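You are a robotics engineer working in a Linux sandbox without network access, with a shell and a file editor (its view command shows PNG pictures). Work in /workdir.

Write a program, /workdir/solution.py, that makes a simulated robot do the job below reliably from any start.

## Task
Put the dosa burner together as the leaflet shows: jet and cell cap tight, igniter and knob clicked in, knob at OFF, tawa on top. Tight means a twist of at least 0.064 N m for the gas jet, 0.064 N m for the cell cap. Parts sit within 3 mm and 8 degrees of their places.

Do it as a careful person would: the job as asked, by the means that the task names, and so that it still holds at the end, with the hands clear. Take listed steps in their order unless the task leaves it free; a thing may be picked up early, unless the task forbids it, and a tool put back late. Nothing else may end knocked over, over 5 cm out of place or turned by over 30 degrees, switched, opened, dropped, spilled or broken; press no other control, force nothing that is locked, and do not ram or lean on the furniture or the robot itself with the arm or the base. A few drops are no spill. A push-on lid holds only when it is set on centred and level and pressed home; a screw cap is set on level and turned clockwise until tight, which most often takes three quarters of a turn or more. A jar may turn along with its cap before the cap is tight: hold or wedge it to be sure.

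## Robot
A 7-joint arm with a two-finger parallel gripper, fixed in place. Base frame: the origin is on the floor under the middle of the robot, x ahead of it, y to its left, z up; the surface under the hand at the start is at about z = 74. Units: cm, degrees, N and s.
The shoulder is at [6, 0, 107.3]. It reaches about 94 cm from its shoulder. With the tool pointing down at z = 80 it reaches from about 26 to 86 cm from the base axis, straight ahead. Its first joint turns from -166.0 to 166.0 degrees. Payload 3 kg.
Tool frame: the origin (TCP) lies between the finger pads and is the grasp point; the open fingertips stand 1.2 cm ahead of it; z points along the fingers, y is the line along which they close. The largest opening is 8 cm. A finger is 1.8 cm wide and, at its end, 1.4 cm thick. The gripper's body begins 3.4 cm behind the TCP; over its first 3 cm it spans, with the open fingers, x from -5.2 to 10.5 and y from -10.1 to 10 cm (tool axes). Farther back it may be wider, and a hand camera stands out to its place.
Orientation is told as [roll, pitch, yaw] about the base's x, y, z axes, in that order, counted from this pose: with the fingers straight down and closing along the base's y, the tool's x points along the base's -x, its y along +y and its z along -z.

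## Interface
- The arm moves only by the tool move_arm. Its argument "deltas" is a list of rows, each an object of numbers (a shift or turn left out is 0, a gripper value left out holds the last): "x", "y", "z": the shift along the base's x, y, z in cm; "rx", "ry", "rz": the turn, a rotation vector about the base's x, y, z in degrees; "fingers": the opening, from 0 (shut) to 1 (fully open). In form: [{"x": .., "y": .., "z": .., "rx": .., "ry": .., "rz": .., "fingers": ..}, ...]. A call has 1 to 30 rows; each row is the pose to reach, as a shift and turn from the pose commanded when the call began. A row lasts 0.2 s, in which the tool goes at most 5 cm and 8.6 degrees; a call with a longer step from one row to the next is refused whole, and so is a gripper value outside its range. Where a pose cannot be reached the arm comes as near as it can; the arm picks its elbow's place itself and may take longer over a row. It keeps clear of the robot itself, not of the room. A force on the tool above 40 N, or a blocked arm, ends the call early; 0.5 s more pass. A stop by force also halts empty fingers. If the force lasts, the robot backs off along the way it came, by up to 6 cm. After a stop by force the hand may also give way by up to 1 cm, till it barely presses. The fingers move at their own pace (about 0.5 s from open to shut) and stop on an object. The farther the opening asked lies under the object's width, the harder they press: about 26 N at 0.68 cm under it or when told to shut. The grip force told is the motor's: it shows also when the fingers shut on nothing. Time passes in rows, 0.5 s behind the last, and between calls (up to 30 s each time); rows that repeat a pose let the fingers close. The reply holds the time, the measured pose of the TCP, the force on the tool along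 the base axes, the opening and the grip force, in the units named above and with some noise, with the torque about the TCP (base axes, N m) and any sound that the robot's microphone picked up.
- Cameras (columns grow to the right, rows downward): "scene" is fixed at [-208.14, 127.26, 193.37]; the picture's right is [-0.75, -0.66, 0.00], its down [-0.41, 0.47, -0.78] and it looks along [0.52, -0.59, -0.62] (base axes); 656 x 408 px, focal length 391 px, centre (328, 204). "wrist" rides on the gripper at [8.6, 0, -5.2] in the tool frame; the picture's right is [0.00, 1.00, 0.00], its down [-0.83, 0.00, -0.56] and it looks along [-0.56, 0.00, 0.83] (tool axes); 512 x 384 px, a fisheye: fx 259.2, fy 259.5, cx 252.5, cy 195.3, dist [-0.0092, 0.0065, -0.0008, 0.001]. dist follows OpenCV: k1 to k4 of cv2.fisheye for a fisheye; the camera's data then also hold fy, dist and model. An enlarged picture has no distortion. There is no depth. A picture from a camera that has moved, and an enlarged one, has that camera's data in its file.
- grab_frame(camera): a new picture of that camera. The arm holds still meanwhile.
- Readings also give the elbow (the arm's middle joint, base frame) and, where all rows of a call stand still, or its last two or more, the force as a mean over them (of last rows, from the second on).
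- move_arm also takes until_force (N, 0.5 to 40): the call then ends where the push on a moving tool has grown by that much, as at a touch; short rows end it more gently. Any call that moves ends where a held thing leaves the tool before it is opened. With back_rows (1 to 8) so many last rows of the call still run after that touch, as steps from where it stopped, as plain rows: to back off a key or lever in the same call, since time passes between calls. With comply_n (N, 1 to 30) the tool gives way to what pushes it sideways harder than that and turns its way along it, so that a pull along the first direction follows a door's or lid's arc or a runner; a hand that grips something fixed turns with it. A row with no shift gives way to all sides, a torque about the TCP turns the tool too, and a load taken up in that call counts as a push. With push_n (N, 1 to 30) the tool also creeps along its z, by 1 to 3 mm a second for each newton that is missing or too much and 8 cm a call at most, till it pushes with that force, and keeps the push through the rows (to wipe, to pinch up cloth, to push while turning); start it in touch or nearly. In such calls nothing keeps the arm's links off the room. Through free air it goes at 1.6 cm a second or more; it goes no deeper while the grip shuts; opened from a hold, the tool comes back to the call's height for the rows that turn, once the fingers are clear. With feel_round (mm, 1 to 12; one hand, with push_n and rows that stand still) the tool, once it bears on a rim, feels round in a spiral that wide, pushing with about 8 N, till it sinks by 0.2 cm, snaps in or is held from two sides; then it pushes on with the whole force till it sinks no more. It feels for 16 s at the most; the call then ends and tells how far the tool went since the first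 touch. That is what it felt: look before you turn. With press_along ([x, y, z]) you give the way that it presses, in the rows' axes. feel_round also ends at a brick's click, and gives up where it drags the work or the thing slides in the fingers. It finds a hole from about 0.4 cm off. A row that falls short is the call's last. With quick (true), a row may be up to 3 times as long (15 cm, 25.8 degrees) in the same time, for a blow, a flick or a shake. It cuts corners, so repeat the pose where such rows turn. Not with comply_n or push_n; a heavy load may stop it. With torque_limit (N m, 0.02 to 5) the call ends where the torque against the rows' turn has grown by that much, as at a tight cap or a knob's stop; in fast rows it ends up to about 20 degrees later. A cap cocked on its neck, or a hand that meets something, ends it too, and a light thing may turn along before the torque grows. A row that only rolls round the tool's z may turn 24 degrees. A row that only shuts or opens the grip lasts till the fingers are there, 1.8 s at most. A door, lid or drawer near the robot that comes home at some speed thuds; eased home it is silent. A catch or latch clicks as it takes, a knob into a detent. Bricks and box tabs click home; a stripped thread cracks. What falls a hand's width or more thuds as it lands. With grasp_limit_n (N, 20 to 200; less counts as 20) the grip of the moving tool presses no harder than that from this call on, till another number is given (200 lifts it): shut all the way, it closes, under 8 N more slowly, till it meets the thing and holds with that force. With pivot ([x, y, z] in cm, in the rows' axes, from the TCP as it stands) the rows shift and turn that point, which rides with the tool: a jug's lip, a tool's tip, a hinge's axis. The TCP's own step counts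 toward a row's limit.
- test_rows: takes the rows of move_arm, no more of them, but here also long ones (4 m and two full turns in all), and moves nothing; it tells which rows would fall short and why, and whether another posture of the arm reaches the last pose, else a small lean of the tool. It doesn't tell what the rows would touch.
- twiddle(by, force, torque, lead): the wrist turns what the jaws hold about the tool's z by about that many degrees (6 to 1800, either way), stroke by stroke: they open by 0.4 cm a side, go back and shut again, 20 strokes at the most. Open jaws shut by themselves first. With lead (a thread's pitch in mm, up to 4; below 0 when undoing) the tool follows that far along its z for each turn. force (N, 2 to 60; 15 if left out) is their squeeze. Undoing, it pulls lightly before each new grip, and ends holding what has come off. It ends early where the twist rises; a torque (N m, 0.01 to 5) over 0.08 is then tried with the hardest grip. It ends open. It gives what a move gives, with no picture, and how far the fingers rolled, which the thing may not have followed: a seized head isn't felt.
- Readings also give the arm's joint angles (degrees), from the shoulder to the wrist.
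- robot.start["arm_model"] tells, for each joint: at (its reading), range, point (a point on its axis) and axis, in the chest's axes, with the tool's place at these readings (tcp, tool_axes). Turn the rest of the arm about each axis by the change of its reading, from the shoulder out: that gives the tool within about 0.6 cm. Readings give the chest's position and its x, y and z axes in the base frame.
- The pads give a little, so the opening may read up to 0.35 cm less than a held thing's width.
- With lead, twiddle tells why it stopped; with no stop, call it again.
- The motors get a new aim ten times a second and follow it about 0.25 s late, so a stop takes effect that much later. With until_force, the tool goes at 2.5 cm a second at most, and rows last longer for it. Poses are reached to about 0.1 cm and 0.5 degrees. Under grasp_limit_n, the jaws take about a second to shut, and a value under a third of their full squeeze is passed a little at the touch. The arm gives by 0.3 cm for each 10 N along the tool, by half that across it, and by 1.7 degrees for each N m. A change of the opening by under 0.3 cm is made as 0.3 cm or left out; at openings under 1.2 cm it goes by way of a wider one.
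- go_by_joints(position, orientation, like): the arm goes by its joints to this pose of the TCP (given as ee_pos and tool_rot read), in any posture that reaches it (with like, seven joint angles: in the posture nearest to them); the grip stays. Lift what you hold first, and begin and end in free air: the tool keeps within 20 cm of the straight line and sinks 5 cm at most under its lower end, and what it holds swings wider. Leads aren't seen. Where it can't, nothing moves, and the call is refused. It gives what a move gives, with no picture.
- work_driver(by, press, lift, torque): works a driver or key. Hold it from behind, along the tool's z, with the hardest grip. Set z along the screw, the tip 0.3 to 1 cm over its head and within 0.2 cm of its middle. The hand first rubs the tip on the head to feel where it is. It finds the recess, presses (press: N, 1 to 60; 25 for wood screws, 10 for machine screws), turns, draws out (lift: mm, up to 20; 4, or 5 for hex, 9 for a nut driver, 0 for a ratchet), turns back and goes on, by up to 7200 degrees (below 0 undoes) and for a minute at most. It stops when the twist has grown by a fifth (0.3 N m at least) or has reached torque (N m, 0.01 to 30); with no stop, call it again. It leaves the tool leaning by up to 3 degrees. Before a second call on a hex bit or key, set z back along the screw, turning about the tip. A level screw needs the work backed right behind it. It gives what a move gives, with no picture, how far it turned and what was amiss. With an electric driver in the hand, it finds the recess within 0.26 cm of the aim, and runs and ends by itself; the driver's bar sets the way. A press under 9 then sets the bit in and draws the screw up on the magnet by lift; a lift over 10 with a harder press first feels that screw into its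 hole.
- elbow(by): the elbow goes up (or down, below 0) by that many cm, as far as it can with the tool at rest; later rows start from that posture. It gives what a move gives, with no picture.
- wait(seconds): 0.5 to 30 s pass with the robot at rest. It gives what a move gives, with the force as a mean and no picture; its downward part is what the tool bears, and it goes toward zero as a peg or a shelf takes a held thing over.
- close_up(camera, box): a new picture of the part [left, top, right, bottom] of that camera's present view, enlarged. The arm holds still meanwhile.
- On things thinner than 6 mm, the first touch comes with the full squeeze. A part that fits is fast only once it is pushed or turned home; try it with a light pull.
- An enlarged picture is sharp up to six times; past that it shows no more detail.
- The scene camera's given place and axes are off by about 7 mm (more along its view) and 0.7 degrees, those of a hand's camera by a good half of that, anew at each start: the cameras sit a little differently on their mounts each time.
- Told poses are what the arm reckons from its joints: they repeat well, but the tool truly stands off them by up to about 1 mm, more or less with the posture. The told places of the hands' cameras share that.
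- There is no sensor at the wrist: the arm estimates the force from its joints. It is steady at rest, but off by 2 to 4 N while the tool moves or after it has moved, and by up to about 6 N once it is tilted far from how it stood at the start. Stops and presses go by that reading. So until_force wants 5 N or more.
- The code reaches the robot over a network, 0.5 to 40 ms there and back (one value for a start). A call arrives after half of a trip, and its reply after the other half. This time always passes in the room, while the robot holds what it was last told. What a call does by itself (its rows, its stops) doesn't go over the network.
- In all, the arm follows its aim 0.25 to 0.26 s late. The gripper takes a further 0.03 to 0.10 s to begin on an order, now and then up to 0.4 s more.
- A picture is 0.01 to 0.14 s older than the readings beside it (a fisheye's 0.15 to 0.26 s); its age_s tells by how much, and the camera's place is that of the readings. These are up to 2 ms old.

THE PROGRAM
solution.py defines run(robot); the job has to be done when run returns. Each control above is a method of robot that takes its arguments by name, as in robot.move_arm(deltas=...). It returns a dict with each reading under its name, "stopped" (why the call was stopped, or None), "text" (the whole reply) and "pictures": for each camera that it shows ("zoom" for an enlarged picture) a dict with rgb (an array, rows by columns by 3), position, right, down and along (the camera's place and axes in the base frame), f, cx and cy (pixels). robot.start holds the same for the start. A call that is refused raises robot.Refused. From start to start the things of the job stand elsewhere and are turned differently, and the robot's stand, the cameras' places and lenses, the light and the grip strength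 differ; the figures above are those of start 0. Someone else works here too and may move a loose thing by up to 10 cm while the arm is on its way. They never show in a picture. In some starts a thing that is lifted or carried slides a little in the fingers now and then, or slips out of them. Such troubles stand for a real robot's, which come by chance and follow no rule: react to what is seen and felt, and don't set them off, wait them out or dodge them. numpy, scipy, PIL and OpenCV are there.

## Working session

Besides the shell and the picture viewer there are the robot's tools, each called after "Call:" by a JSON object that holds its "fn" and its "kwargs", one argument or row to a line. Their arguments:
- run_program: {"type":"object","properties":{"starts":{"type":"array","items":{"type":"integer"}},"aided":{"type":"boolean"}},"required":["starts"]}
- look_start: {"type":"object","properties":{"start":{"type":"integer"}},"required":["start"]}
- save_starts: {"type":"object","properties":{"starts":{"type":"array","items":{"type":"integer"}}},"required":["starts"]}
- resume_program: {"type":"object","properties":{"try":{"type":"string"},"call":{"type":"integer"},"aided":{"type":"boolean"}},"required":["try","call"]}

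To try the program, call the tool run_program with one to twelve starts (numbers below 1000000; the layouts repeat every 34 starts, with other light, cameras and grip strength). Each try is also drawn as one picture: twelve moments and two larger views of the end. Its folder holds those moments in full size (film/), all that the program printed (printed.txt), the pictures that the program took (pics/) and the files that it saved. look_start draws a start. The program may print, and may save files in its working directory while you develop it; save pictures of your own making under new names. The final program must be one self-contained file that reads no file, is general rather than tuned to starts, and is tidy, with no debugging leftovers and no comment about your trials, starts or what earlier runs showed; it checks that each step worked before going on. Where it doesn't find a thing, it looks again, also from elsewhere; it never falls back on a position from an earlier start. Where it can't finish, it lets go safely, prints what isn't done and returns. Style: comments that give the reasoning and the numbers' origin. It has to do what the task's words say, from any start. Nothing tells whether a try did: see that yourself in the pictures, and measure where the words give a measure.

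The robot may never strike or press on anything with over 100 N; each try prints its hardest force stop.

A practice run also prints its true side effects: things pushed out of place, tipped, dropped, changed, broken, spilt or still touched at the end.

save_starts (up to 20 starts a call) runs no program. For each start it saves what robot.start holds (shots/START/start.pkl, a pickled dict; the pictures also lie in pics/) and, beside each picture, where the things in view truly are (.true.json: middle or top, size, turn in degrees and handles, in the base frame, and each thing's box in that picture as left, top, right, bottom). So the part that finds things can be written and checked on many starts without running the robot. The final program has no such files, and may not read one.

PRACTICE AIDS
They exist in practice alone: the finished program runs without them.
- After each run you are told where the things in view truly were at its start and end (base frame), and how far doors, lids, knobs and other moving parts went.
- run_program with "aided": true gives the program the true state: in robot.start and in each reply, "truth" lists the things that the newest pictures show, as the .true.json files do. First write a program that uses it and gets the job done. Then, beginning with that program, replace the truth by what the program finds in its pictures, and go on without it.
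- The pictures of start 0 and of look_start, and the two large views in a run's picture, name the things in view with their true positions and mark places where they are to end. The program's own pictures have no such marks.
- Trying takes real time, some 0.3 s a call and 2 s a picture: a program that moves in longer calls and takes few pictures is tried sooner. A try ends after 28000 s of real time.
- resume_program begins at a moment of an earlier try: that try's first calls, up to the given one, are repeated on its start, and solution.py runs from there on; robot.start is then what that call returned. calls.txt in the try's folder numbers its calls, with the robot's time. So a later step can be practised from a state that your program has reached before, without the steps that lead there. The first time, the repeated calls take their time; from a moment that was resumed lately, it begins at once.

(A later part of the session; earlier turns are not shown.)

Call:
{"fn": "run_program", "kwargs": {
  "starts": [3,6,9,33,16,36,44,49,51,53,57,60],
  "aided": true
}}

```text
start 3: the program ran to its end; ended at 901 s after 580 calls; force stops 0; side effects: none; picture: runs/033_start3/film.png
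truly, at the start (base frame, cm): steel burner body middle [44.3, 41.5, 78.7], turned -47.0 degrees; drip pan middle [13.4, 62.1, 75.7], turned -45.0 degrees; burner cup middle [33.0, 59.2, 76.3], turned -45.0 degrees; flame ring middle [24.4, 55.1, 75.8], turned -122.0 degrees; burner top middle [18.4, 49.0, 75.7], turned -68.0 degrees; round pan stand middle [27.5, 75.2, 78.0], turned -45.0 degrees; igniter cell middle [67.6, 12.9, 77.5], turned -47.0 degrees; black iron tawa middle [66.2, 24.7, 77.4], turned -137.0 degrees; spark igniter middle [37.4, 65.0, 75.6], turned 98.0 degrees; gas knob middle [61.7, 8.3, 76.2], turned -47.0 degrees; cell cap middle [50.9, 21.2, 75.9], turned -47.0 degrees; parts board middle [65.8, 24.3, 75.1], turned -47.0 degrees
truly, at the end (base frame, cm): steel burner body middle [44.3, 41.4, 78.7], turned -47.0 degrees; drip pan middle [45.2, 42.4, 81.9], turned -46.0 degrees; round pan stand middle [45.3, 42.4, 84.2], turned -47.0 degrees; black iron tawa middle [45.8, 35.9, 89.6], turned -86.0 degrees; gas knob middle [41.3, 28.7, 82.7], turned -45.0 degrees; cell cap middle [31.4, 39.2, 82.1], turned -94.0 degrees
the burner is assembled

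start 6: the program ran to its end; ended at 943 s after 595 calls; force stops 0; side effects: none; picture: runs/033_start6/film.png
truly, at the start (base frame, cm): steel burner body middle [50.6, 47.4, 78.7], turned -41.0 degrees; drip pan middle [15.4, 65.5, 75.7], turned -59.0 degrees; burner cup middle [37.4, 64.0, 76.3], turned -41.0 degrees; flame ring middle [31.8, 57.5, 75.8], turned -41.0 degrees; burner top middle [25.6, 49.4, 75.7], turned -50.0 degrees; round pan stand middle [30.8, 79.6, 78.0], turned -41.0 degrees; black iron tawa middle [71.5, 27.0, 77.4], turned -133.0 degrees; gas jet middle [32.1, 65.6, 75.7], turned -41.0 degrees; spark igniter middle [42.8, 75.1, 75.6], turned -116.0 degrees; gas knob middle [67.8, 10.3, 76.2], turned -43.0 degrees; cell cap middle [56.3, 22.6, 75.9], turned -43.0 degrees; parts board middle [28.5, 69.3, 75.1], turned -41.0 degrees
truly, at the end (base frame, cm): steel burner body middle [50.5, 46.6, 78.7], turned -40.0 degrees; drip pan middle [51.4, 47.7, 81.9], turned -42.0 degrees; round pan stand middle [51.4, 47.7, 84.2], turned -131.0 degrees; black iron tawa middle [52.5, 41.2, 89.6], turned -80.0 degrees; gas knob middle [48.9, 33.7, 82.7], turned -41.0 degrees; cell cap middle [38.0, 43.0, 82.1], turned -70.0 degrees
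the burner is assembled

start 9: the program ran to its end; ended at 506 s after 339 calls; force stops 0; side effects: none; picture: runs/033_start9/film.png
truly, at the start (base frame, cm): steel burner body middle [50.0, 47.3, 78.7], turned -46.0 degrees; drip pan middle [18.5, 65.6, 75.7], turned -45.0 degrees; burner cup middle [39.5, 63.6, 76.3], turned -174.0 degrees; flame ring middle [32.1, 56.6, 75.8], turned -45.0 degrees; burner top middle [27.9, 48.4, 75.7], turned 120.0 degrees; round pan stand middle [32.7, 78.6, 78.0], turned -45.0 degrees; igniter cell middle [72.8, 17.5, 77.5], turned -47.0 degrees; black iron tawa middle [71.4, 29.2, 77.4], turned -137.0 degrees; gas knob middle [66.8, 12.8, 76.2], turned -47.0 degrees; cell cap middle [56.1, 25.8, 75.9], turned -47.0 degrees
truly, at the end (base frame, cm): steel burner body middle [50.0, 47.4, 78.7], turned -46.0 degrees; drip pan middle [51.0, 48.4, 81.9], turned -45.0 degrees; burner cup middle [39.5, 63.6, 76.3], turned -174.0 degrees; round pan stand middle [32.7, 78.6, 78.0], turned -45.0 degrees; igniter cell middle [72.8, 17.5, 77.5], turned -47.0 degrees; black iron tawa middle [71.4, 29.2, 77.4], turned -137.0 degrees; gas jet middle [51.0, 48.3, 83.5], turned -77.0 degrees; spark igniter middle [52.1, 63.5, 74.6], turned -71.0 degrees; dosa burner leaflet middle [96.3, 52.3, 87.3], turned -43.0 degrees; parts board middle [71.0, 28.8, 75.1], turned -47.0 degrees
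igniter: the hand cannot get at it
igniter: the hand cannot get at it
igniter: the hand cannot get at it
igniter: the hand cannot get at it
igniter: the hand cannot get at it
igniter: the hand cannot get at it
igniter: the hand cannot get at it
igniter: the hand cannot get at it
igniter: the hand cannot get at it
igniter: the hand cannot get at it
igniter: the hand cannot get at it
igniter: the hand cannot get at it
igniter: the hand cannot get at it
igniter: the hand cannot get at it
igniter: the hand cannot get at it
igniter: the hand cannot get at it
igniter: the hand cannot get at it
igniter: the hand cannot get at it
igniter: the hand cannot get at it
igniter: the hand cannot get at it
not done: igniter, cup, ring, top, cell, cap, knob, stand, tawa

start 33: the program ran to its end; ended at 893 s after 569 calls; force stops 1, the hardest at 40 N; side effects: none; picture: runs/033_start33/film.png
truly, at the start (base frame, cm): steel burner body middle [68.1, 3.4, 78.7], turned -91.0 degrees; drip pan middle [55.8, 42.2, 75.7], turned 30.0 degrees; burner cup middle [71.3, 22.3, 76.3], turned -90.0 degrees; flame ring middle [62.7, 22.3, 75.8], turned -90.0 degrees; burner top middle [52.3, 24.6, 75.7], turned 62.0 degrees; round pan stand middle [78.7, 37.5, 78.0], turned -90.0 degrees; igniter cell middle [62.1, -32.9, 77.5], turned -89.0 degrees; black iron tawa middle [69.0, -23.3, 77.4], turned -179.0 degrees; gas jet middle [62.0, 29.0, 75.7], turned 149.0 degrees; gas knob middle [54.6, -32.4, 76.2], turned -89.0 degrees; cell cap middle [55.3, -15.6, 75.9], turned -89.0 degrees
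truly, at the end (base frame, cm): steel burner body middle [68.0, 3.3, 78.7], turned -90.0 degrees; drip pan middle [69.4, 3.3, 81.9], turned -90.0 degrees; round pan stand middle [69.4, 3.3, 84.2], turned -91.0 degrees; black iron tawa middle [65.2, -1.9, 89.6], turned -129.0 degrees; gas knob middle [57.1, -3.8, 82.7], turned -91.0 degrees; cell cap middle [57.2, 10.6, 82.1], turned -163.0 degrees
knob: the fingers shut to 2.1 cm, not 1.1
the burner is assembled

start 16: the program ran to its end; ended at 453 s after 336 calls; force stops 0; side effects: none; picture: runs/033_start16/film.png
truly, at the start (base frame, cm): steel burner body middle [60.4, 44.5, 78.7], turned -44.0 degrees; drip pan middle [23.2, 62.6, 75.7], turned 25.0 degrees; burner cup middle [48.8, 59.1, 76.3], turned -45.0 degrees; flame ring middle [42.7, 53.0, 75.8], turned -45.0 degrees; burner top middle [34.6, 48.3, 75.7], turned 117.0 degrees; round pan stand middle [43.3, 75.1, 78.0], turned -45.0 degrees; black iron tawa middle [82.3, 23.2, 77.4], turned -134.0 degrees; gas jet middle [43.6, 61.0, 75.7], turned -45.0 degrees; spark igniter middle [56.3, 62.4, 75.6], turned -62.0 degrees; cell cap middle [67.1, 19.1, 75.9], turned -44.0 degrees; parts board middle [40.3, 65.1, 75.1], turned -45.0 degrees
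truly, at the end (base frame, cm): steel burner body middle [60.3, 44.5, 78.7], turned -44.0 degrees; drip pan middle [61.4, 45.5, 81.9], turned -45.0 degrees; burner cup middle [48.8, 59.1, 76.3], turned -45.0 degrees; flame ring middle [42.7, 53.0, 75.8], turned -45.0 degrees; burner top middle [34.6, 48.3, 75.7], turned 117.0 degrees; round pan stand middle [42.5, 80.0, 78.0], turned -75.0 degrees; black iron tawa middle [82.3, 23.2, 77.4], turned -134.0 degrees; gas jet middle [61.3, 45.5, 83.5], turned -149.0 degrees; spark igniter middle [56.3, 62.4, 75.6], turned -1.0 degrees; cell cap middle [67.1, 19.1, 75.9], turned -44.0 degrees; parts board middle [40.3, 65.1, 75.1], turned -45.0 degrees
igniter: the hand cannot get at it
igniter: the hand cannot get at it
igniter: the hand cannot get at it
igniter: the hand cannot get at it
igniter: the hand cannot get at it
igniter: the hand cannot get at it
igniter: the hand cannot get at it
igniter: the hand cannot get at it
igniter: the hand cannot get at it
igniter: the hand cannot get at it
igniter: the hand cannot get at it
igniter: the hand cannot get at it
igniter: the hand cannot get at it
igniter: the hand cannot get at it
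igniter: the hand cannot get at it
igniter: the hand cannot get at it
igniter: the hand cannot get at it
igniter: the hand cannot get at it
igniter: the hand cannot get at it
igniter: the hand cannot get at it
not done: igniter, cup, ring, top, cell, cap, knob, stand, tawa

start 36: the program ran to its end; ended at 913 s after 574 calls; force stops 0; side effects: none; picture: runs/033_start36/film.png
truly, at the start (base frame, cm): steel burner body middle [42.2, 45.9, 78.7], turned -46.0 degrees; drip pan middle [10.6, 69.6, 75.7], turned -55.0 degrees; burner cup middle [29.4, 63.2, 76.3], turned -55.0 degrees; flame ring middle [22.3, 59.6, 75.8], turned 135.0 degrees; burner top middle [16.0, 53.5, 75.7], turned -55.0 degrees; round pan stand middle [26.8, 79.9, 78.0], turned -55.0 degrees; igniter cell middle [66.3, 18.7, 77.5], turned -45.0 degrees; black iron tawa middle [64.7, 30.5, 77.4], turned -135.0 degrees; gas jet middle [24.6, 66.0, 75.7], turned -55.0 degrees; spark igniter middle [35.6, 70.5, 75.6], turned 81.0 degrees; gas knob middle [60.5, 13.9, 76.2], turned -45.0 degrees; cell cap middle [49.4, 26.5, 75.9], turned -45.0 degrees
truly, at the end (base frame, cm): steel burner body middle [42.2, 45.8, 78.7], turned -46.0 degrees; black iron tawa middle [43.8, 40.2, 89.6], turned -85.0 degrees; gas knob middle [39.4, 33.1, 82.7], turned -46.0 degrees; cell cap middle [29.4, 43.4, 82.1], turned 102.0 degrees
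ring: it is no longer where it was
the burner is assembled

start 44: the program ran to its end; ended at 836 s after 512 calls; force stops 0; side effects: none; picture: runs/033_start44/film.png
truly, at the start (base frame, cm): steel burner body middle [52.6, 42.3, 78.7], turned -45.0 degrees; drip pan middle [18.7, 64.9, 75.7], turned -148.0 degrees; burner cup middle [39.4, 58.8, 76.3], turned -50.0 degrees; flame ring middle [32.8, 53.2, 75.8], turned -50.0 degrees; burner top middle [23.8, 50.6, 75.7], turned -144.0 degrees; round pan stand middle [35.3, 75.2, 78.0], turned -50.0 degrees; igniter cell middle [75.0, 12.7, 77.5], turned -51.0 degrees; black iron tawa middle [74.6, 24.5, 77.4], turned -141.0 degrees; gas jet middle [30.5, 59.0, 75.7], turned 124.0 degrees; spark igniter middle [49.2, 67.9, 75.6], turned 95.0 degrees; gas knob middle [68.7, 8.5, 76.2], turned -51.0 degrees; cell cap middle [59.0, 22.2, 75.9], turned -51.0 degrees
truly, at the end (base frame, cm): steel burner body middle [52.6, 42.3, 78.7], turned -45.0 degrees; black iron tawa middle [54.3, 36.8, 89.6], turned -84.0 degrees; gas knob middle [50.1, 29.5, 82.7], turned -45.0 degrees; cell cap middle [39.8, 39.6, 82.1], turned -126.0 degrees
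the burner is assembled

start 49: the program ran to its end; ended at 993 s after 601 calls; force stops 0; side effects: none; picture: runs/033_start49/film.png
truly, at the start (base frame, cm): steel burner body middle [53.3, 41.8, 78.7], turned -44.0 degrees; drip pan middle [19.5, 64.5, 75.7], turned -50.0 degrees; burner cup middle [38.7, 59.7, 76.3], turned -50.0 degrees; flame ring middle [32.1, 54.2, 75.8], turned -50.0 degrees; burner top middle [26.2, 48.9, 75.7], turned -50.0 degrees; round pan stand middle [34.7, 76.1, 78.0], turned -50.0 degrees; black iron tawa middle [75.4, 24.3, 77.4], turned -132.0 degrees; gas jet middle [33.8, 62.1, 75.7], turned -50.0 degrees; spark igniter middle [47.3, 70.0, 75.6], turned -180.0 degrees; gas knob middle [72.2, 7.5, 76.2], turned -42.0 degrees; cell cap middle [60.4, 19.5, 75.9], turned -42.0 degrees; parts board middle [30.8, 66.4, 75.1], turned -50.0 degrees
truly, at the end (base frame, cm): steel burner body middle [53.3, 41.6, 78.7], turned -44.0 degrees; drip pan middle [54.3, 42.6, 81.9], turned -43.0 degrees; round pan stand middle [54.2, 42.6, 84.2], turned -134.0 degrees; black iron tawa middle [55.1, 36.1, 89.6], turned -83.0 degrees; gas knob middle [51.0, 28.7, 82.7], turned -44.0 degrees; cell cap middle [40.5, 38.7, 82.1], turned -94.0 degrees
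jet: it does not get tight
pan: it is no longer where it was
the burner is assembled

start 51: the program ran to its end; ended at 413 s after 293 calls; force stops 0; side effects: none; picture: runs/033_start51/film.png
truly, at the start (base frame, cm): steel burner body middle [58.4, 41.1, 78.7], turned -47.0 degrees; drip pan middle [21.3, 57.4, 75.7], turned -58.0 degrees; burner cup middle [45.7, 55.9, 76.3], turned -43.0 degrees; flame ring middle [39.8, 49.6, 75.8], turned -43.0 degrees; burner top middle [32.1, 40.9, 75.7], turned 105.0 degrees; round pan stand middle [39.6, 71.6, 78.0], turned -43.0 degrees; igniter cell middle [81.0, 8.2, 77.5], turned -48.0 degrees; black iron tawa middle [80.0, 20.0, 77.4], turned -138.0 degrees; gas jet middle [34.7, 52.8, 75.7], turned 111.0 degrees; spark igniter middle [56.0, 62.7, 75.6], turned 118.0 degrees; gas knob middle [74.9, 3.8, 76.2], turned -48.0 degrees; cell cap middle [64.5, 17.0, 75.9], turned -48.0 degrees
truly, at the end (base frame, cm): steel burner body middle [58.4, 41.1, 78.7], turned -47.0 degrees; drip pan middle [59.4, 42.1, 81.9], turned -45.0 degrees; burner cup middle [45.7, 55.9, 76.3], turned -43.0 degrees; flame ring middle [39.8, 49.6, 75.8], turned -43.0 degrees; burner top middle [32.1, 40.9, 75.7], turned 105.0 degrees; round pan stand middle [39.6, 71.6, 78.0], turned -43.0 degrees; black iron tawa middle [80.0, 20.0, 77.4], turned -138.0 degrees; gas jet middle [59.5, 42.1, 83.5], turned -81.0 degrees; spark igniter middle [55.8, 62.6, 75.6], turned -155.0 degrees; cell cap middle [64.5, 17.0, 75.9], turned -48.0 degrees; parts board middle [37.0, 61.5, 75.1], turned -43.0 degrees
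igniter: the hand cannot get at it
igniter: the hand cannot get at it
igniter: the hand cannot get at it
igniter: the hand cannot get at it
igniter: the hand cannot get at it
igniter: the hand cannot get at it
igniter: the hand cannot get at it
igniter: the hand cannot get at it
igniter: the hand cannot get at it
igniter: the hand cannot get at it
igniter: the hand cannot get at it
igniter: the hand cannot get at it
igniter: the hand cannot get at it
igniter: the hand cannot get at it
igniter: the hand cannot get at it
igniter: the hand cannot get at it
igniter: the hand cannot get at it
igniter: the hand cannot get at it
igniter: the hand cannot get at it
igniter: the hand cannot get at it
not done: igniter, cup, ring, top, cell, cap, knob, stand, tawa

start 53: the program ran to its end; ended at 912 s after 591 calls; force stops 0; side effects: none; picture: runs/033_start53/film.png
truly, at the start (base frame, cm): steel burner body middle [55.1, 45.7, 78.7], turned -44.0 degrees; drip pan middle [17.1, 65.1, 75.7], turned 29.0 degrees; burner cup middle [41.7, 59.1, 76.3], turned -45.0 degrees; flame ring middle [35.6, 53.0, 75.8], turned -45.0 degrees; burner top middle [26.7, 47.5, 75.7], turned -179.0 degrees; round pan stand middle [36.2, 75.1, 78.0], turned -45.0 degrees; igniter cell middle [76.4, 14.0, 77.5], turned -46.0 degrees; black iron tawa middle [74.9, 25.8, 77.4], turned -136.0 degrees; gas jet middle [36.6, 61.0, 75.7], turned -45.0 degrees; gas knob middle [70.6, 9.3, 76.2], turned -46.0 degrees; cell cap middle [59.6, 22.0, 75.9], turned -46.0 degrees
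truly, at the end (base frame, cm): steel burner body middle [55.1, 45.7, 78.7], turned -44.0 degrees; drip pan middle [56.2, 46.7, 81.9], turned -45.0 degrees; burner cup middle [56.1, 46.7, 83.1], turned 16.0 degrees; round pan stand middle [56.1, 46.8, 84.2], turned -134.0 degrees; black iron tawa middle [56.9, 40.3, 89.6], turned -83.0 degrees; gas knob middle [52.7, 32.9, 82.7], turned -45.0 degrees; cell cap middle [42.4, 42.9, 82.1], turned -86.0 degrees
stand: the arm stopped on its way: stopped in row 3: the held thing left the tool; the commanded pose is now the measured one
the burner is assembled

start 57: the program ran to its end; ended at 968 s after 588 calls; force stops 0; side effects: none; picture: runs/033_start57/film.png
truly, at the start (base frame, cm): steel burner body middle [57.6, 34.4, 78.7], turned -45.0 degrees; drip pan middle [23.0, 53.4, 75.7], turned -122.0 degrees; burner cup middle [44.5, 48.6, 76.3], turned -50.0 degrees; flame ring middle [37.9, 43.0, 75.8], turned -50.0 degrees; burner top middle [27.6, 38.1, 75.7], turned -50.0 degrees; round pan stand middle [40.3, 65.0, 78.0], turned -50.0 degrees; igniter cell middle [78.7, 4.4, 77.5], turned -45.0 degrees; black iron tawa middle [77.0, 16.1, 77.4], turned -135.0 degrees; gas jet middle [39.5, 50.9, 75.7], turned -50.0 degrees; spark igniter middle [54.8, 53.6, 75.6], turned 26.0 degrees; gas knob middle [72.9, -0.4, 76.2], turned -45.0 degrees; cell cap middle [61.7, 12.1, 75.9], turned -45.0 degrees
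truly, at the end (base frame, cm): steel burner body middle [57.5, 34.4, 78.7], turned -45.0 degrees; drip pan middle [58.5, 35.5, 81.9], turned -44.0 degrees; burner cup middle [58.6, 35.5, 83.1], turned 2.0 degrees; round pan stand middle [58.3, 35.8, 84.2], turned -128.0 degrees; black iron tawa middle [59.3, 28.7, 89.6], turned -84.0 degrees; gas knob middle [54.9, 21.6, 82.7], turned -47.0 degrees; cell cap middle [44.7, 31.8, 82.1], turned -136.0 degrees
truly, parts that move: dosa box inner wall turns from 90 (shut) to 0 (open) degrees: -0 at the start, -0 to -0 on the way, -0 at the end
tawa: the arm stopped on its way: stopped in row 13: the held thing left the tool; the commanded pose is now the measured one
tawa: it is no longer where it was
the burner is assembled

start 60: the program ran to its end; ended at 879 s after 550 calls; force stops 0; side effects: none; picture: runs/033_start60/film.png
truly, at the start (base frame, cm): steel burner body middle [43.6, 42.3, 78.7], turned -45.0 degrees; drip pan middle [15.3, 64.5, 75.7], turned -48.0 degrees; burner cup middle [34.7, 60.6, 76.3], turned -48.0 degrees; flame ring middle [26.0, 56.1, 75.8], turned 2.0 degrees; burner top middle [21.1, 48.3, 75.7], turned 56.0 degrees; round pan stand middle [30.0, 76.8, 78.0], turned -48.0 degrees; igniter cell middle [70.8, 12.5, 77.5], turned -40.0 degrees; black iron tawa middle [68.1, 24.1, 77.4], turned -130.0 degrees; gas jet middle [29.7, 62.8, 75.7], turned -48.0 degrees; spark igniter middle [45.3, 66.4, 75.6], turned 58.0 degrees; gas knob middle [65.5, 7.2, 76.2], turned -40.0 degrees; cell cap middle [53.3, 18.8, 75.9], turned -40.0 degrees; parts board middle [67.7, 23.6, 75.1], turned -40.0 degrees
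truly, at the end (base frame, cm): steel burner body middle [43.5, 42.2, 78.7], turned -44.0 degrees; drip pan middle [44.5, 43.2, 81.9], turned -44.0 degrees; round pan stand middle [44.5, 43.1, 84.2], turned -45.0 degrees; black iron tawa middle [45.3, 36.7, 89.6], turned -84.0 degrees; gas knob middle [41.0, 29.4, 82.7], turned -46.0 degrees; cell cap middle [30.7, 39.4, 82.1], turned 26.0 degrees
the burner is assembled
```

```bash
cd /workdir; for s in 9 16 51; do echo "== $s"; grep -v "hand cannot" runs/033_start$s/trace.txt | cut -c1-230 | head -32; done
```

```text
== 9
34 body True (array([51.03, 48.21, 81.25]), -45.6) [-0.19 -0.01 -0.13 -0.19 -0.15  0.54] [ 0.01 -0.03]
41 survey cap[ 20. -12.] ring[-19.  -8.] top[-16. -17.] jet[-25.  -6.] knob[ 36. -14.] cup[-19.   2.] cell[37. -6.] pan[-35. -11.] stand[-34.   8.] igniter[-15.  12.] tawa[28.  8.] MISSING set() boards [27.99  0.58] -1.4 [-29.18  
      43 go_by_joints [20.4, -35.4, 43.7, 135.1, 25.1, 73.6, -21.4] -> [70.2, -24.6, 1.9, 136.3, 1.0, 68.1, -0.7]
51 exam igniter [-15.17  10.67  -5.56] tilt 89.9 yaw -92.3 m 0.53 w 6.4 T [-15.2  12.5  -6.2] 90 -90 twist 2 cpu 6 
      holder igniter [-19.46  10.06  -6.25]
60 exam igniter [-15.18  10.74  -5.66] tilt 89.1 yaw -92.4 m 0.65 w 7.3 T [-15.2  12.5  -6.2] 90 -90 twist 2 cpu 1 
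69 exam igniter [-15.18  10.73  -5.65] tilt 89.2 yaw -92.4 m 0.64 w 7.3 T [-15.2  12.5  -6.2] 90 -90 twist 2 cpu 1 
78 exam igniter [-15.18  10.69  -5.56] tilt 89.8 yaw -92.3 m 0.68 w 7.7 T [-15.2  12.5  -6.2] 90 -90 twist 3 cpu 1 
87 exam jet [-24.6   -6.41  -6.2 ] tilt 0.9 yaw 45.6 m 0.41 w 4.4 T [-24.7  -6.4  -6.2] 0 171 twist 3 cpu 4 
      grasp 1.5 (0, 0) skew 0.0 twist 53 lean 0 open 2.9 cost 0.0 room 1.30 sunk 0.00 seat cpu 0
90 look2 jet [ 0.02  0.04 -0.02] m 0.31
100 inhand jet  [ 0.01  0.02 -0.03] [-0.08  1.4   0.03] m 0.38 w 1.46
104   lower True [0.01 0.02 2.15] tilt 0.1 yaw -29.8 twist -1 lean 2
      105 twiddle 360.0 84.75 None 
      106 twiddle 360.0 84.63 None 
      107 twiddle 360.0 84.62 None 
      108 twiddle 108.0 84.64 the twist at the wrist rose to the torque asked for 
116 exam jet [-0.01 -0.01  1.53] tilt 0.8 yaw 45.7 m 0.49 w 5.3 T [-0.1  0.   1.5] 0 -31 twist 3 cpu 1 SEATED
116 ===== jet True t=249
123 exam pan [-35.04 -11.12  -6.2 ] tilt 0.3 yaw 0.3 m 0.53 w 9.8 T [-35.2 -11.1  -6.2] 0 1 twist 2 cpu 1 
      grasp 5.7 (0, 0) skew 0.0 twist -14 lean 0 open 7.1 cost 0.0 room 3.00 sunk 0.00 seat cpu 0
126 look2 pan [-0.    0.    0.06] m 0.42
137 inhand pan  [-0.04  0.01 -0.05] [-0.4   0.18  0.03] m 0.27 w 5.64
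141   lower True [-0.04  0.05 -0.02] tilt 0.2 yaw 0.1 twist 18 lean 0
152 exam pan [-0.03  0.04 -0.06] tilt 0.1 yaw 1.0 m 0.35 w 6.1 T [-0.2  0.1 -0. ] 0 1 twist 3 cpu 2 SEATED
152 ===== pan True t=290
159 exam igniter [-12.57  11.67  -5.68] tilt 90.8 yaw -44.5 m 0.06 w 0.4  twist 2 cpu 6 
159 LOST igniter [-15.19  10.68  -5.56]
162 spots igniter 0.14[4.6 5.4 0.6]90 0.11[-10.2   1.6   0.6]90 0.10[-19.8   3.5  -5.7]90 0.07[-20.8   1.7  -6.3]0  cpu 2
169 exam igniter [3.31 5.55 3.63] tilt 136.8 yaw 19.1 m 0.14 w 1.0  twist 2 cpu 4 
169 LOST igniter [4.59 5.45 0.57]
176 exam igniter [-10.37   1.91   1.29] tilt 105.9 yaw 170.5 m 0.17 w 1.2  twist 2 cpu 4 
== 16
31 body True (array([61.37, 45.57, 81.25]), -44.4) [-0.26  0.43  0.16  0.64  0.06  0.8 ] [-0.07  0.01]
38 survey knob[ 39. -16.] ring[-18.  -8.] cap[ 23. -15.] cup[-18.   1.] jet[-23.  -1.] top[-21. -17.] cell[40. -9.] tawa[31.  5.] igniter[-14.   8.] pan[-39. -14.] stand[-34.   9.] MISSING set() boards [30.67 -1.93] -0.1 [-28.5   
45 exam igniter [-13.75   8.13  -5.55] tilt 90.5 yaw -14.6 m 0.72 w 7.2 T [-15.4   8.5  -6.2] 90 -18 twist 3 cpu 1 
      holder igniter [-18.49  10.01  -6.25]
54 exam igniter [-13.77   8.17  -5.61] tilt 90.6 yaw -14.7 m 0.72 w 7.2 T [-15.4   8.5  -6.2] 90 -18 twist 2 cpu 1 
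63 exam igniter [-13.76   8.15  -5.55] tilt 90.7 yaw -14.7 m 0.73 w 7.3 T [-15.4   8.5  -6.2] 90 -18 twist 2 cpu 1 
72 exam igniter [-13.76   8.19  -5.64] tilt 90.8 yaw -14.8 m 0.73 w 7.3 T [-15.4   8.5  -6.2] 90 -18 twist 2 cpu 1 
81 exam jet [-23.5   -1.31  -6.26] tilt 0.5 yaw 44.4 m 0.45 w 4.9 T [-23.5  -1.4  -6.2] 0 -1 twist 2 cpu 1 
      blocker stand cpu 3
104 exam stand [-33.59   8.5   -6.16] tilt 0.0 yaw 89.9 m 0.50 w 9.7 T [-33.6   8.5  -6.2] 0 -1 twist 2 cpu 1 
107 look2 stand [0.01 0.01 0.08] m 0.44
117   lower True [-37.57  11.44  -6.25] tilt 0.1 yaw 59.6 twist -6 lean 15
120 CLEARED stand [-37.57  11.44  -6.25] tilt 0.1 yaw 59.6
128 exam jet [-23.48  -1.34  -6.23] tilt 0.2 yaw 44.4 m 0.44 w 4.8 T [-23.5  -1.4  -6.2] 0 -1 twist 2 cpu 1 
      grasp 1.5 (0, 0) skew 0.0 twist -51 lean 0 open 2.9 cost 0.0 room 1.09 sunk 0.00 seat cpu 0
131 look2 jet [ 0.    0.01 -0.02] m 0.43
141 inhand jet  [-0.01 -0.02  0.01] [-0.09  1.34  0.  ] m 0.36 w 1.48
145   lower True [0.03 0.01 2.07] tilt 0.2 yaw 75.3 twist -1 lean 1
      146 twiddle 360.0 84.73 None 
      147 twiddle 360.0 84.64 None 
      148 twiddle 360.0 84.53 None 
      149 twiddle 83.0 84.51 the twist at the wrist rose to the torque asked for 
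157 exam jet [0.02 0.01 1.51] tilt 2.2 yaw 44.4 m 0.46 w 4.9 T [-0.  -0.1  1.5] 0 -105 twist 2 cpu 1 SEATED
157 ===== jet True t=278
164 exam pan [-39.23 -14.5   -6.21] tilt 0.2 yaw 70.0 m 0.58 w 10.9 T [-39.3 -14.5  -6.2] 0 69 twist 3 cpu 0 
      grasp 5.7 (0, 0) skew 0.0 twist 30 lean 0 open 7.1 cost 0.0 room 3.00 sunk 0.00 seat cpu 0
167 look2 pan [-0.01 -0.    0.02] m 0.42
178 inhand pan  [-0.06 -0.05 -0.07] [-0.23 -0.18  0.11] m 0.20 w 5.55
182   lower True [0.09 0.01 0.02] tilt 0.3 yaw -0.4 twist -5 lean 0
193 exam pan [ 0.04  0.02 -0.03] tilt 0.1 yaw 0.3 m 0.27 w 4.5 T [ 0.1 -0.  -0. ] 0 -1 twist 3 cpu 18 SEATED
193 ===== pan True t=318
200 exam igniter [-13.76   8.17  -5.59] tilt 90.6 yaw -14.7 m 0.73 w 7.3 T [-15.4   8.5  -6.2] 90 43 twist 2 cpu 1 
== 51
34 body True (array([59.48, 42.13, 81.25]), -46.7) [ 0.17 -0.04  0.24  0.14 -0.33 -0.45] [ 0.01 -0.05]
41 survey ring[-19.  -9.] cup[-19.  -1.] knob[ 39. -15.] top[-18. -21.] pan[-37. -17.] cap[ 22. -14.] jet[-25. -11.] cell[39. -8.] stand[-35.   6.] igniter[-19.  12.] tawa[30.  6.] MISSING set() boards [30.2 -0.8] -1.7 [-29.32  -3
48 exam igniter [-19.01  12.18  -5.56] tilt 90.8 yaw 161.9 m 0.71 w 7.2 T [-17.4  11.6  -6.2] 90 165 twist 2 cpu 1 
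      holder igniter [-20.27   8.45  -6.25]
57 exam igniter [-19.01  12.21  -5.62] tilt 90.6 yaw 161.7 m 0.70 w 7.2 T [-17.4  11.6  -6.2] 90 165 twist 2 cpu 1 
66 exam igniter [-19.02  12.22  -5.64] tilt 90.7 yaw 161.7 m 0.69 w 7.1 T [-17.4  11.6  -6.2] 90 165 twist 2 cpu 1 
75 exam igniter [-19.01  12.19  -5.57] tilt 90.7 yaw 161.7 m 0.71 w 7.2 T [-17.4  11.6  -6.2] 90 165 twist 2 cpu 1 
84 exam jet [-24.77 -10.7   -6.35] tilt 1.0 yaw 46.7 m 0.36 w 3.9 T [-24.8 -10.7  -6.2] 0 158 twist 3 cpu 5 
      grasp 1.5 (0, 0) skew 0.0 twist 59 lean 0 open 2.9 cost 0.0 room 1.59 sunk 0.00 seat cpu 0
87 look2 jet [-0.02 -0.01 -0.02] m 0.20
98 inhand jet  [ 0.   -0.03 -0.02] [ 0.12  0.81 -0.03] m 0.37 w 1.48
102   lower True [-0.02  0.    2.15] tilt 0.1 yaw -37.7 twist -2 lean 1
      103 twiddle 360.0 84.68 None 
      104 twiddle 360.0 84.59 None 
      105 twiddle 360.0 84.51 None 
      106 twiddle 83.0 84.48 the twist at the wrist rose to the torque asked for 
114 exam jet [-0.01  0.02  1.49] tilt 1.1 yaw 0.0 m 0.46 w 5.0 T [ 0.  -0.   1.5] 0 -34 twist 2 cpu 1 SEATED
114 ===== jet True t=244
121 exam pan [-37.31 -17.27  -6.23] tilt 0.3 yaw -11.5 m 0.48 w 8.9 T [-37.3 -17.3  -6.2] 0 -11 twist 3 cpu 1 
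      grasp 5.7 (0, 0) skew 0.0 twist -6 lean 0 open 7.1 cost 0.0 room 3.00 sunk 0.00 seat cpu 0
124 look2 pan [ 0.01 -0.02  0.05] m 0.36
135 inhand pan  [-0.07 -0.06  0.25] [-0.1   0.3  -1.59] m 0.34 w 5.59
139   lower True [ 0.01 -0.01 -0.03] tilt 0.1 yaw 0.1 twist 40 lean 0
150 exam pan [ 0.01 -0.04 -0.04] tilt 0.1 yaw 2.0 m 0.36 w 6.3 T [-0.  -0.1 -0. ] 0 2 twist 3 cpu 1 SEATED
150 ===== pan True t=286
157 exam igniter [-19.11  11.99  -5.61] tilt 90.5 yaw 161.7 m 0.72 w 7.4 T [-17.4  11.4  -6.5] 90 -108 twist 2 cpu 1 
166 exam igniter [-19.09  12.01  -5.63] tilt 90.4 yaw 161.7 m 0.70 w 7.2 T [-17.4  11.4  -6.5] 90 -108 twist 2 cpu 1 
175 exam igniter [-19.09  11.93  -5.54] tilt 90.6 yaw 161.8 m 0.70 w 7.2 T [-17.4  11.4  -6.5] 90 -108 twist 2 cpu 1 
184 exam igniter [-19.09  11.95  -5.52] tilt 90.8 yaw 161.7 m 0.70 w 7.1 T [-17.4  11.4  -6.5] 90 -108 twist 2 cpu 1 
193 exam igniter [-19.09  12.    -5.66] tilt 90.6 yaw 161.7 m 0.71 w 7.2 T [-17.4  11.4  -6.5] 90 -108 twist 2 cpu 1 
202 exam igniter [-19.08  11.96  -5.58] tilt 90.5 yaw 161.7 m 0.70 w 7.2 T [-17.4  11.4  -6.5] 90 -108 twist 2 cpu 1 
211 exam igniter [-19.08  11.95  -5.57] tilt 90.7 yaw 161.8 m 0.72 w 7.3 T [-17.4  11.4  -6.5] 90 -108 twist 2 cpu 1 
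```

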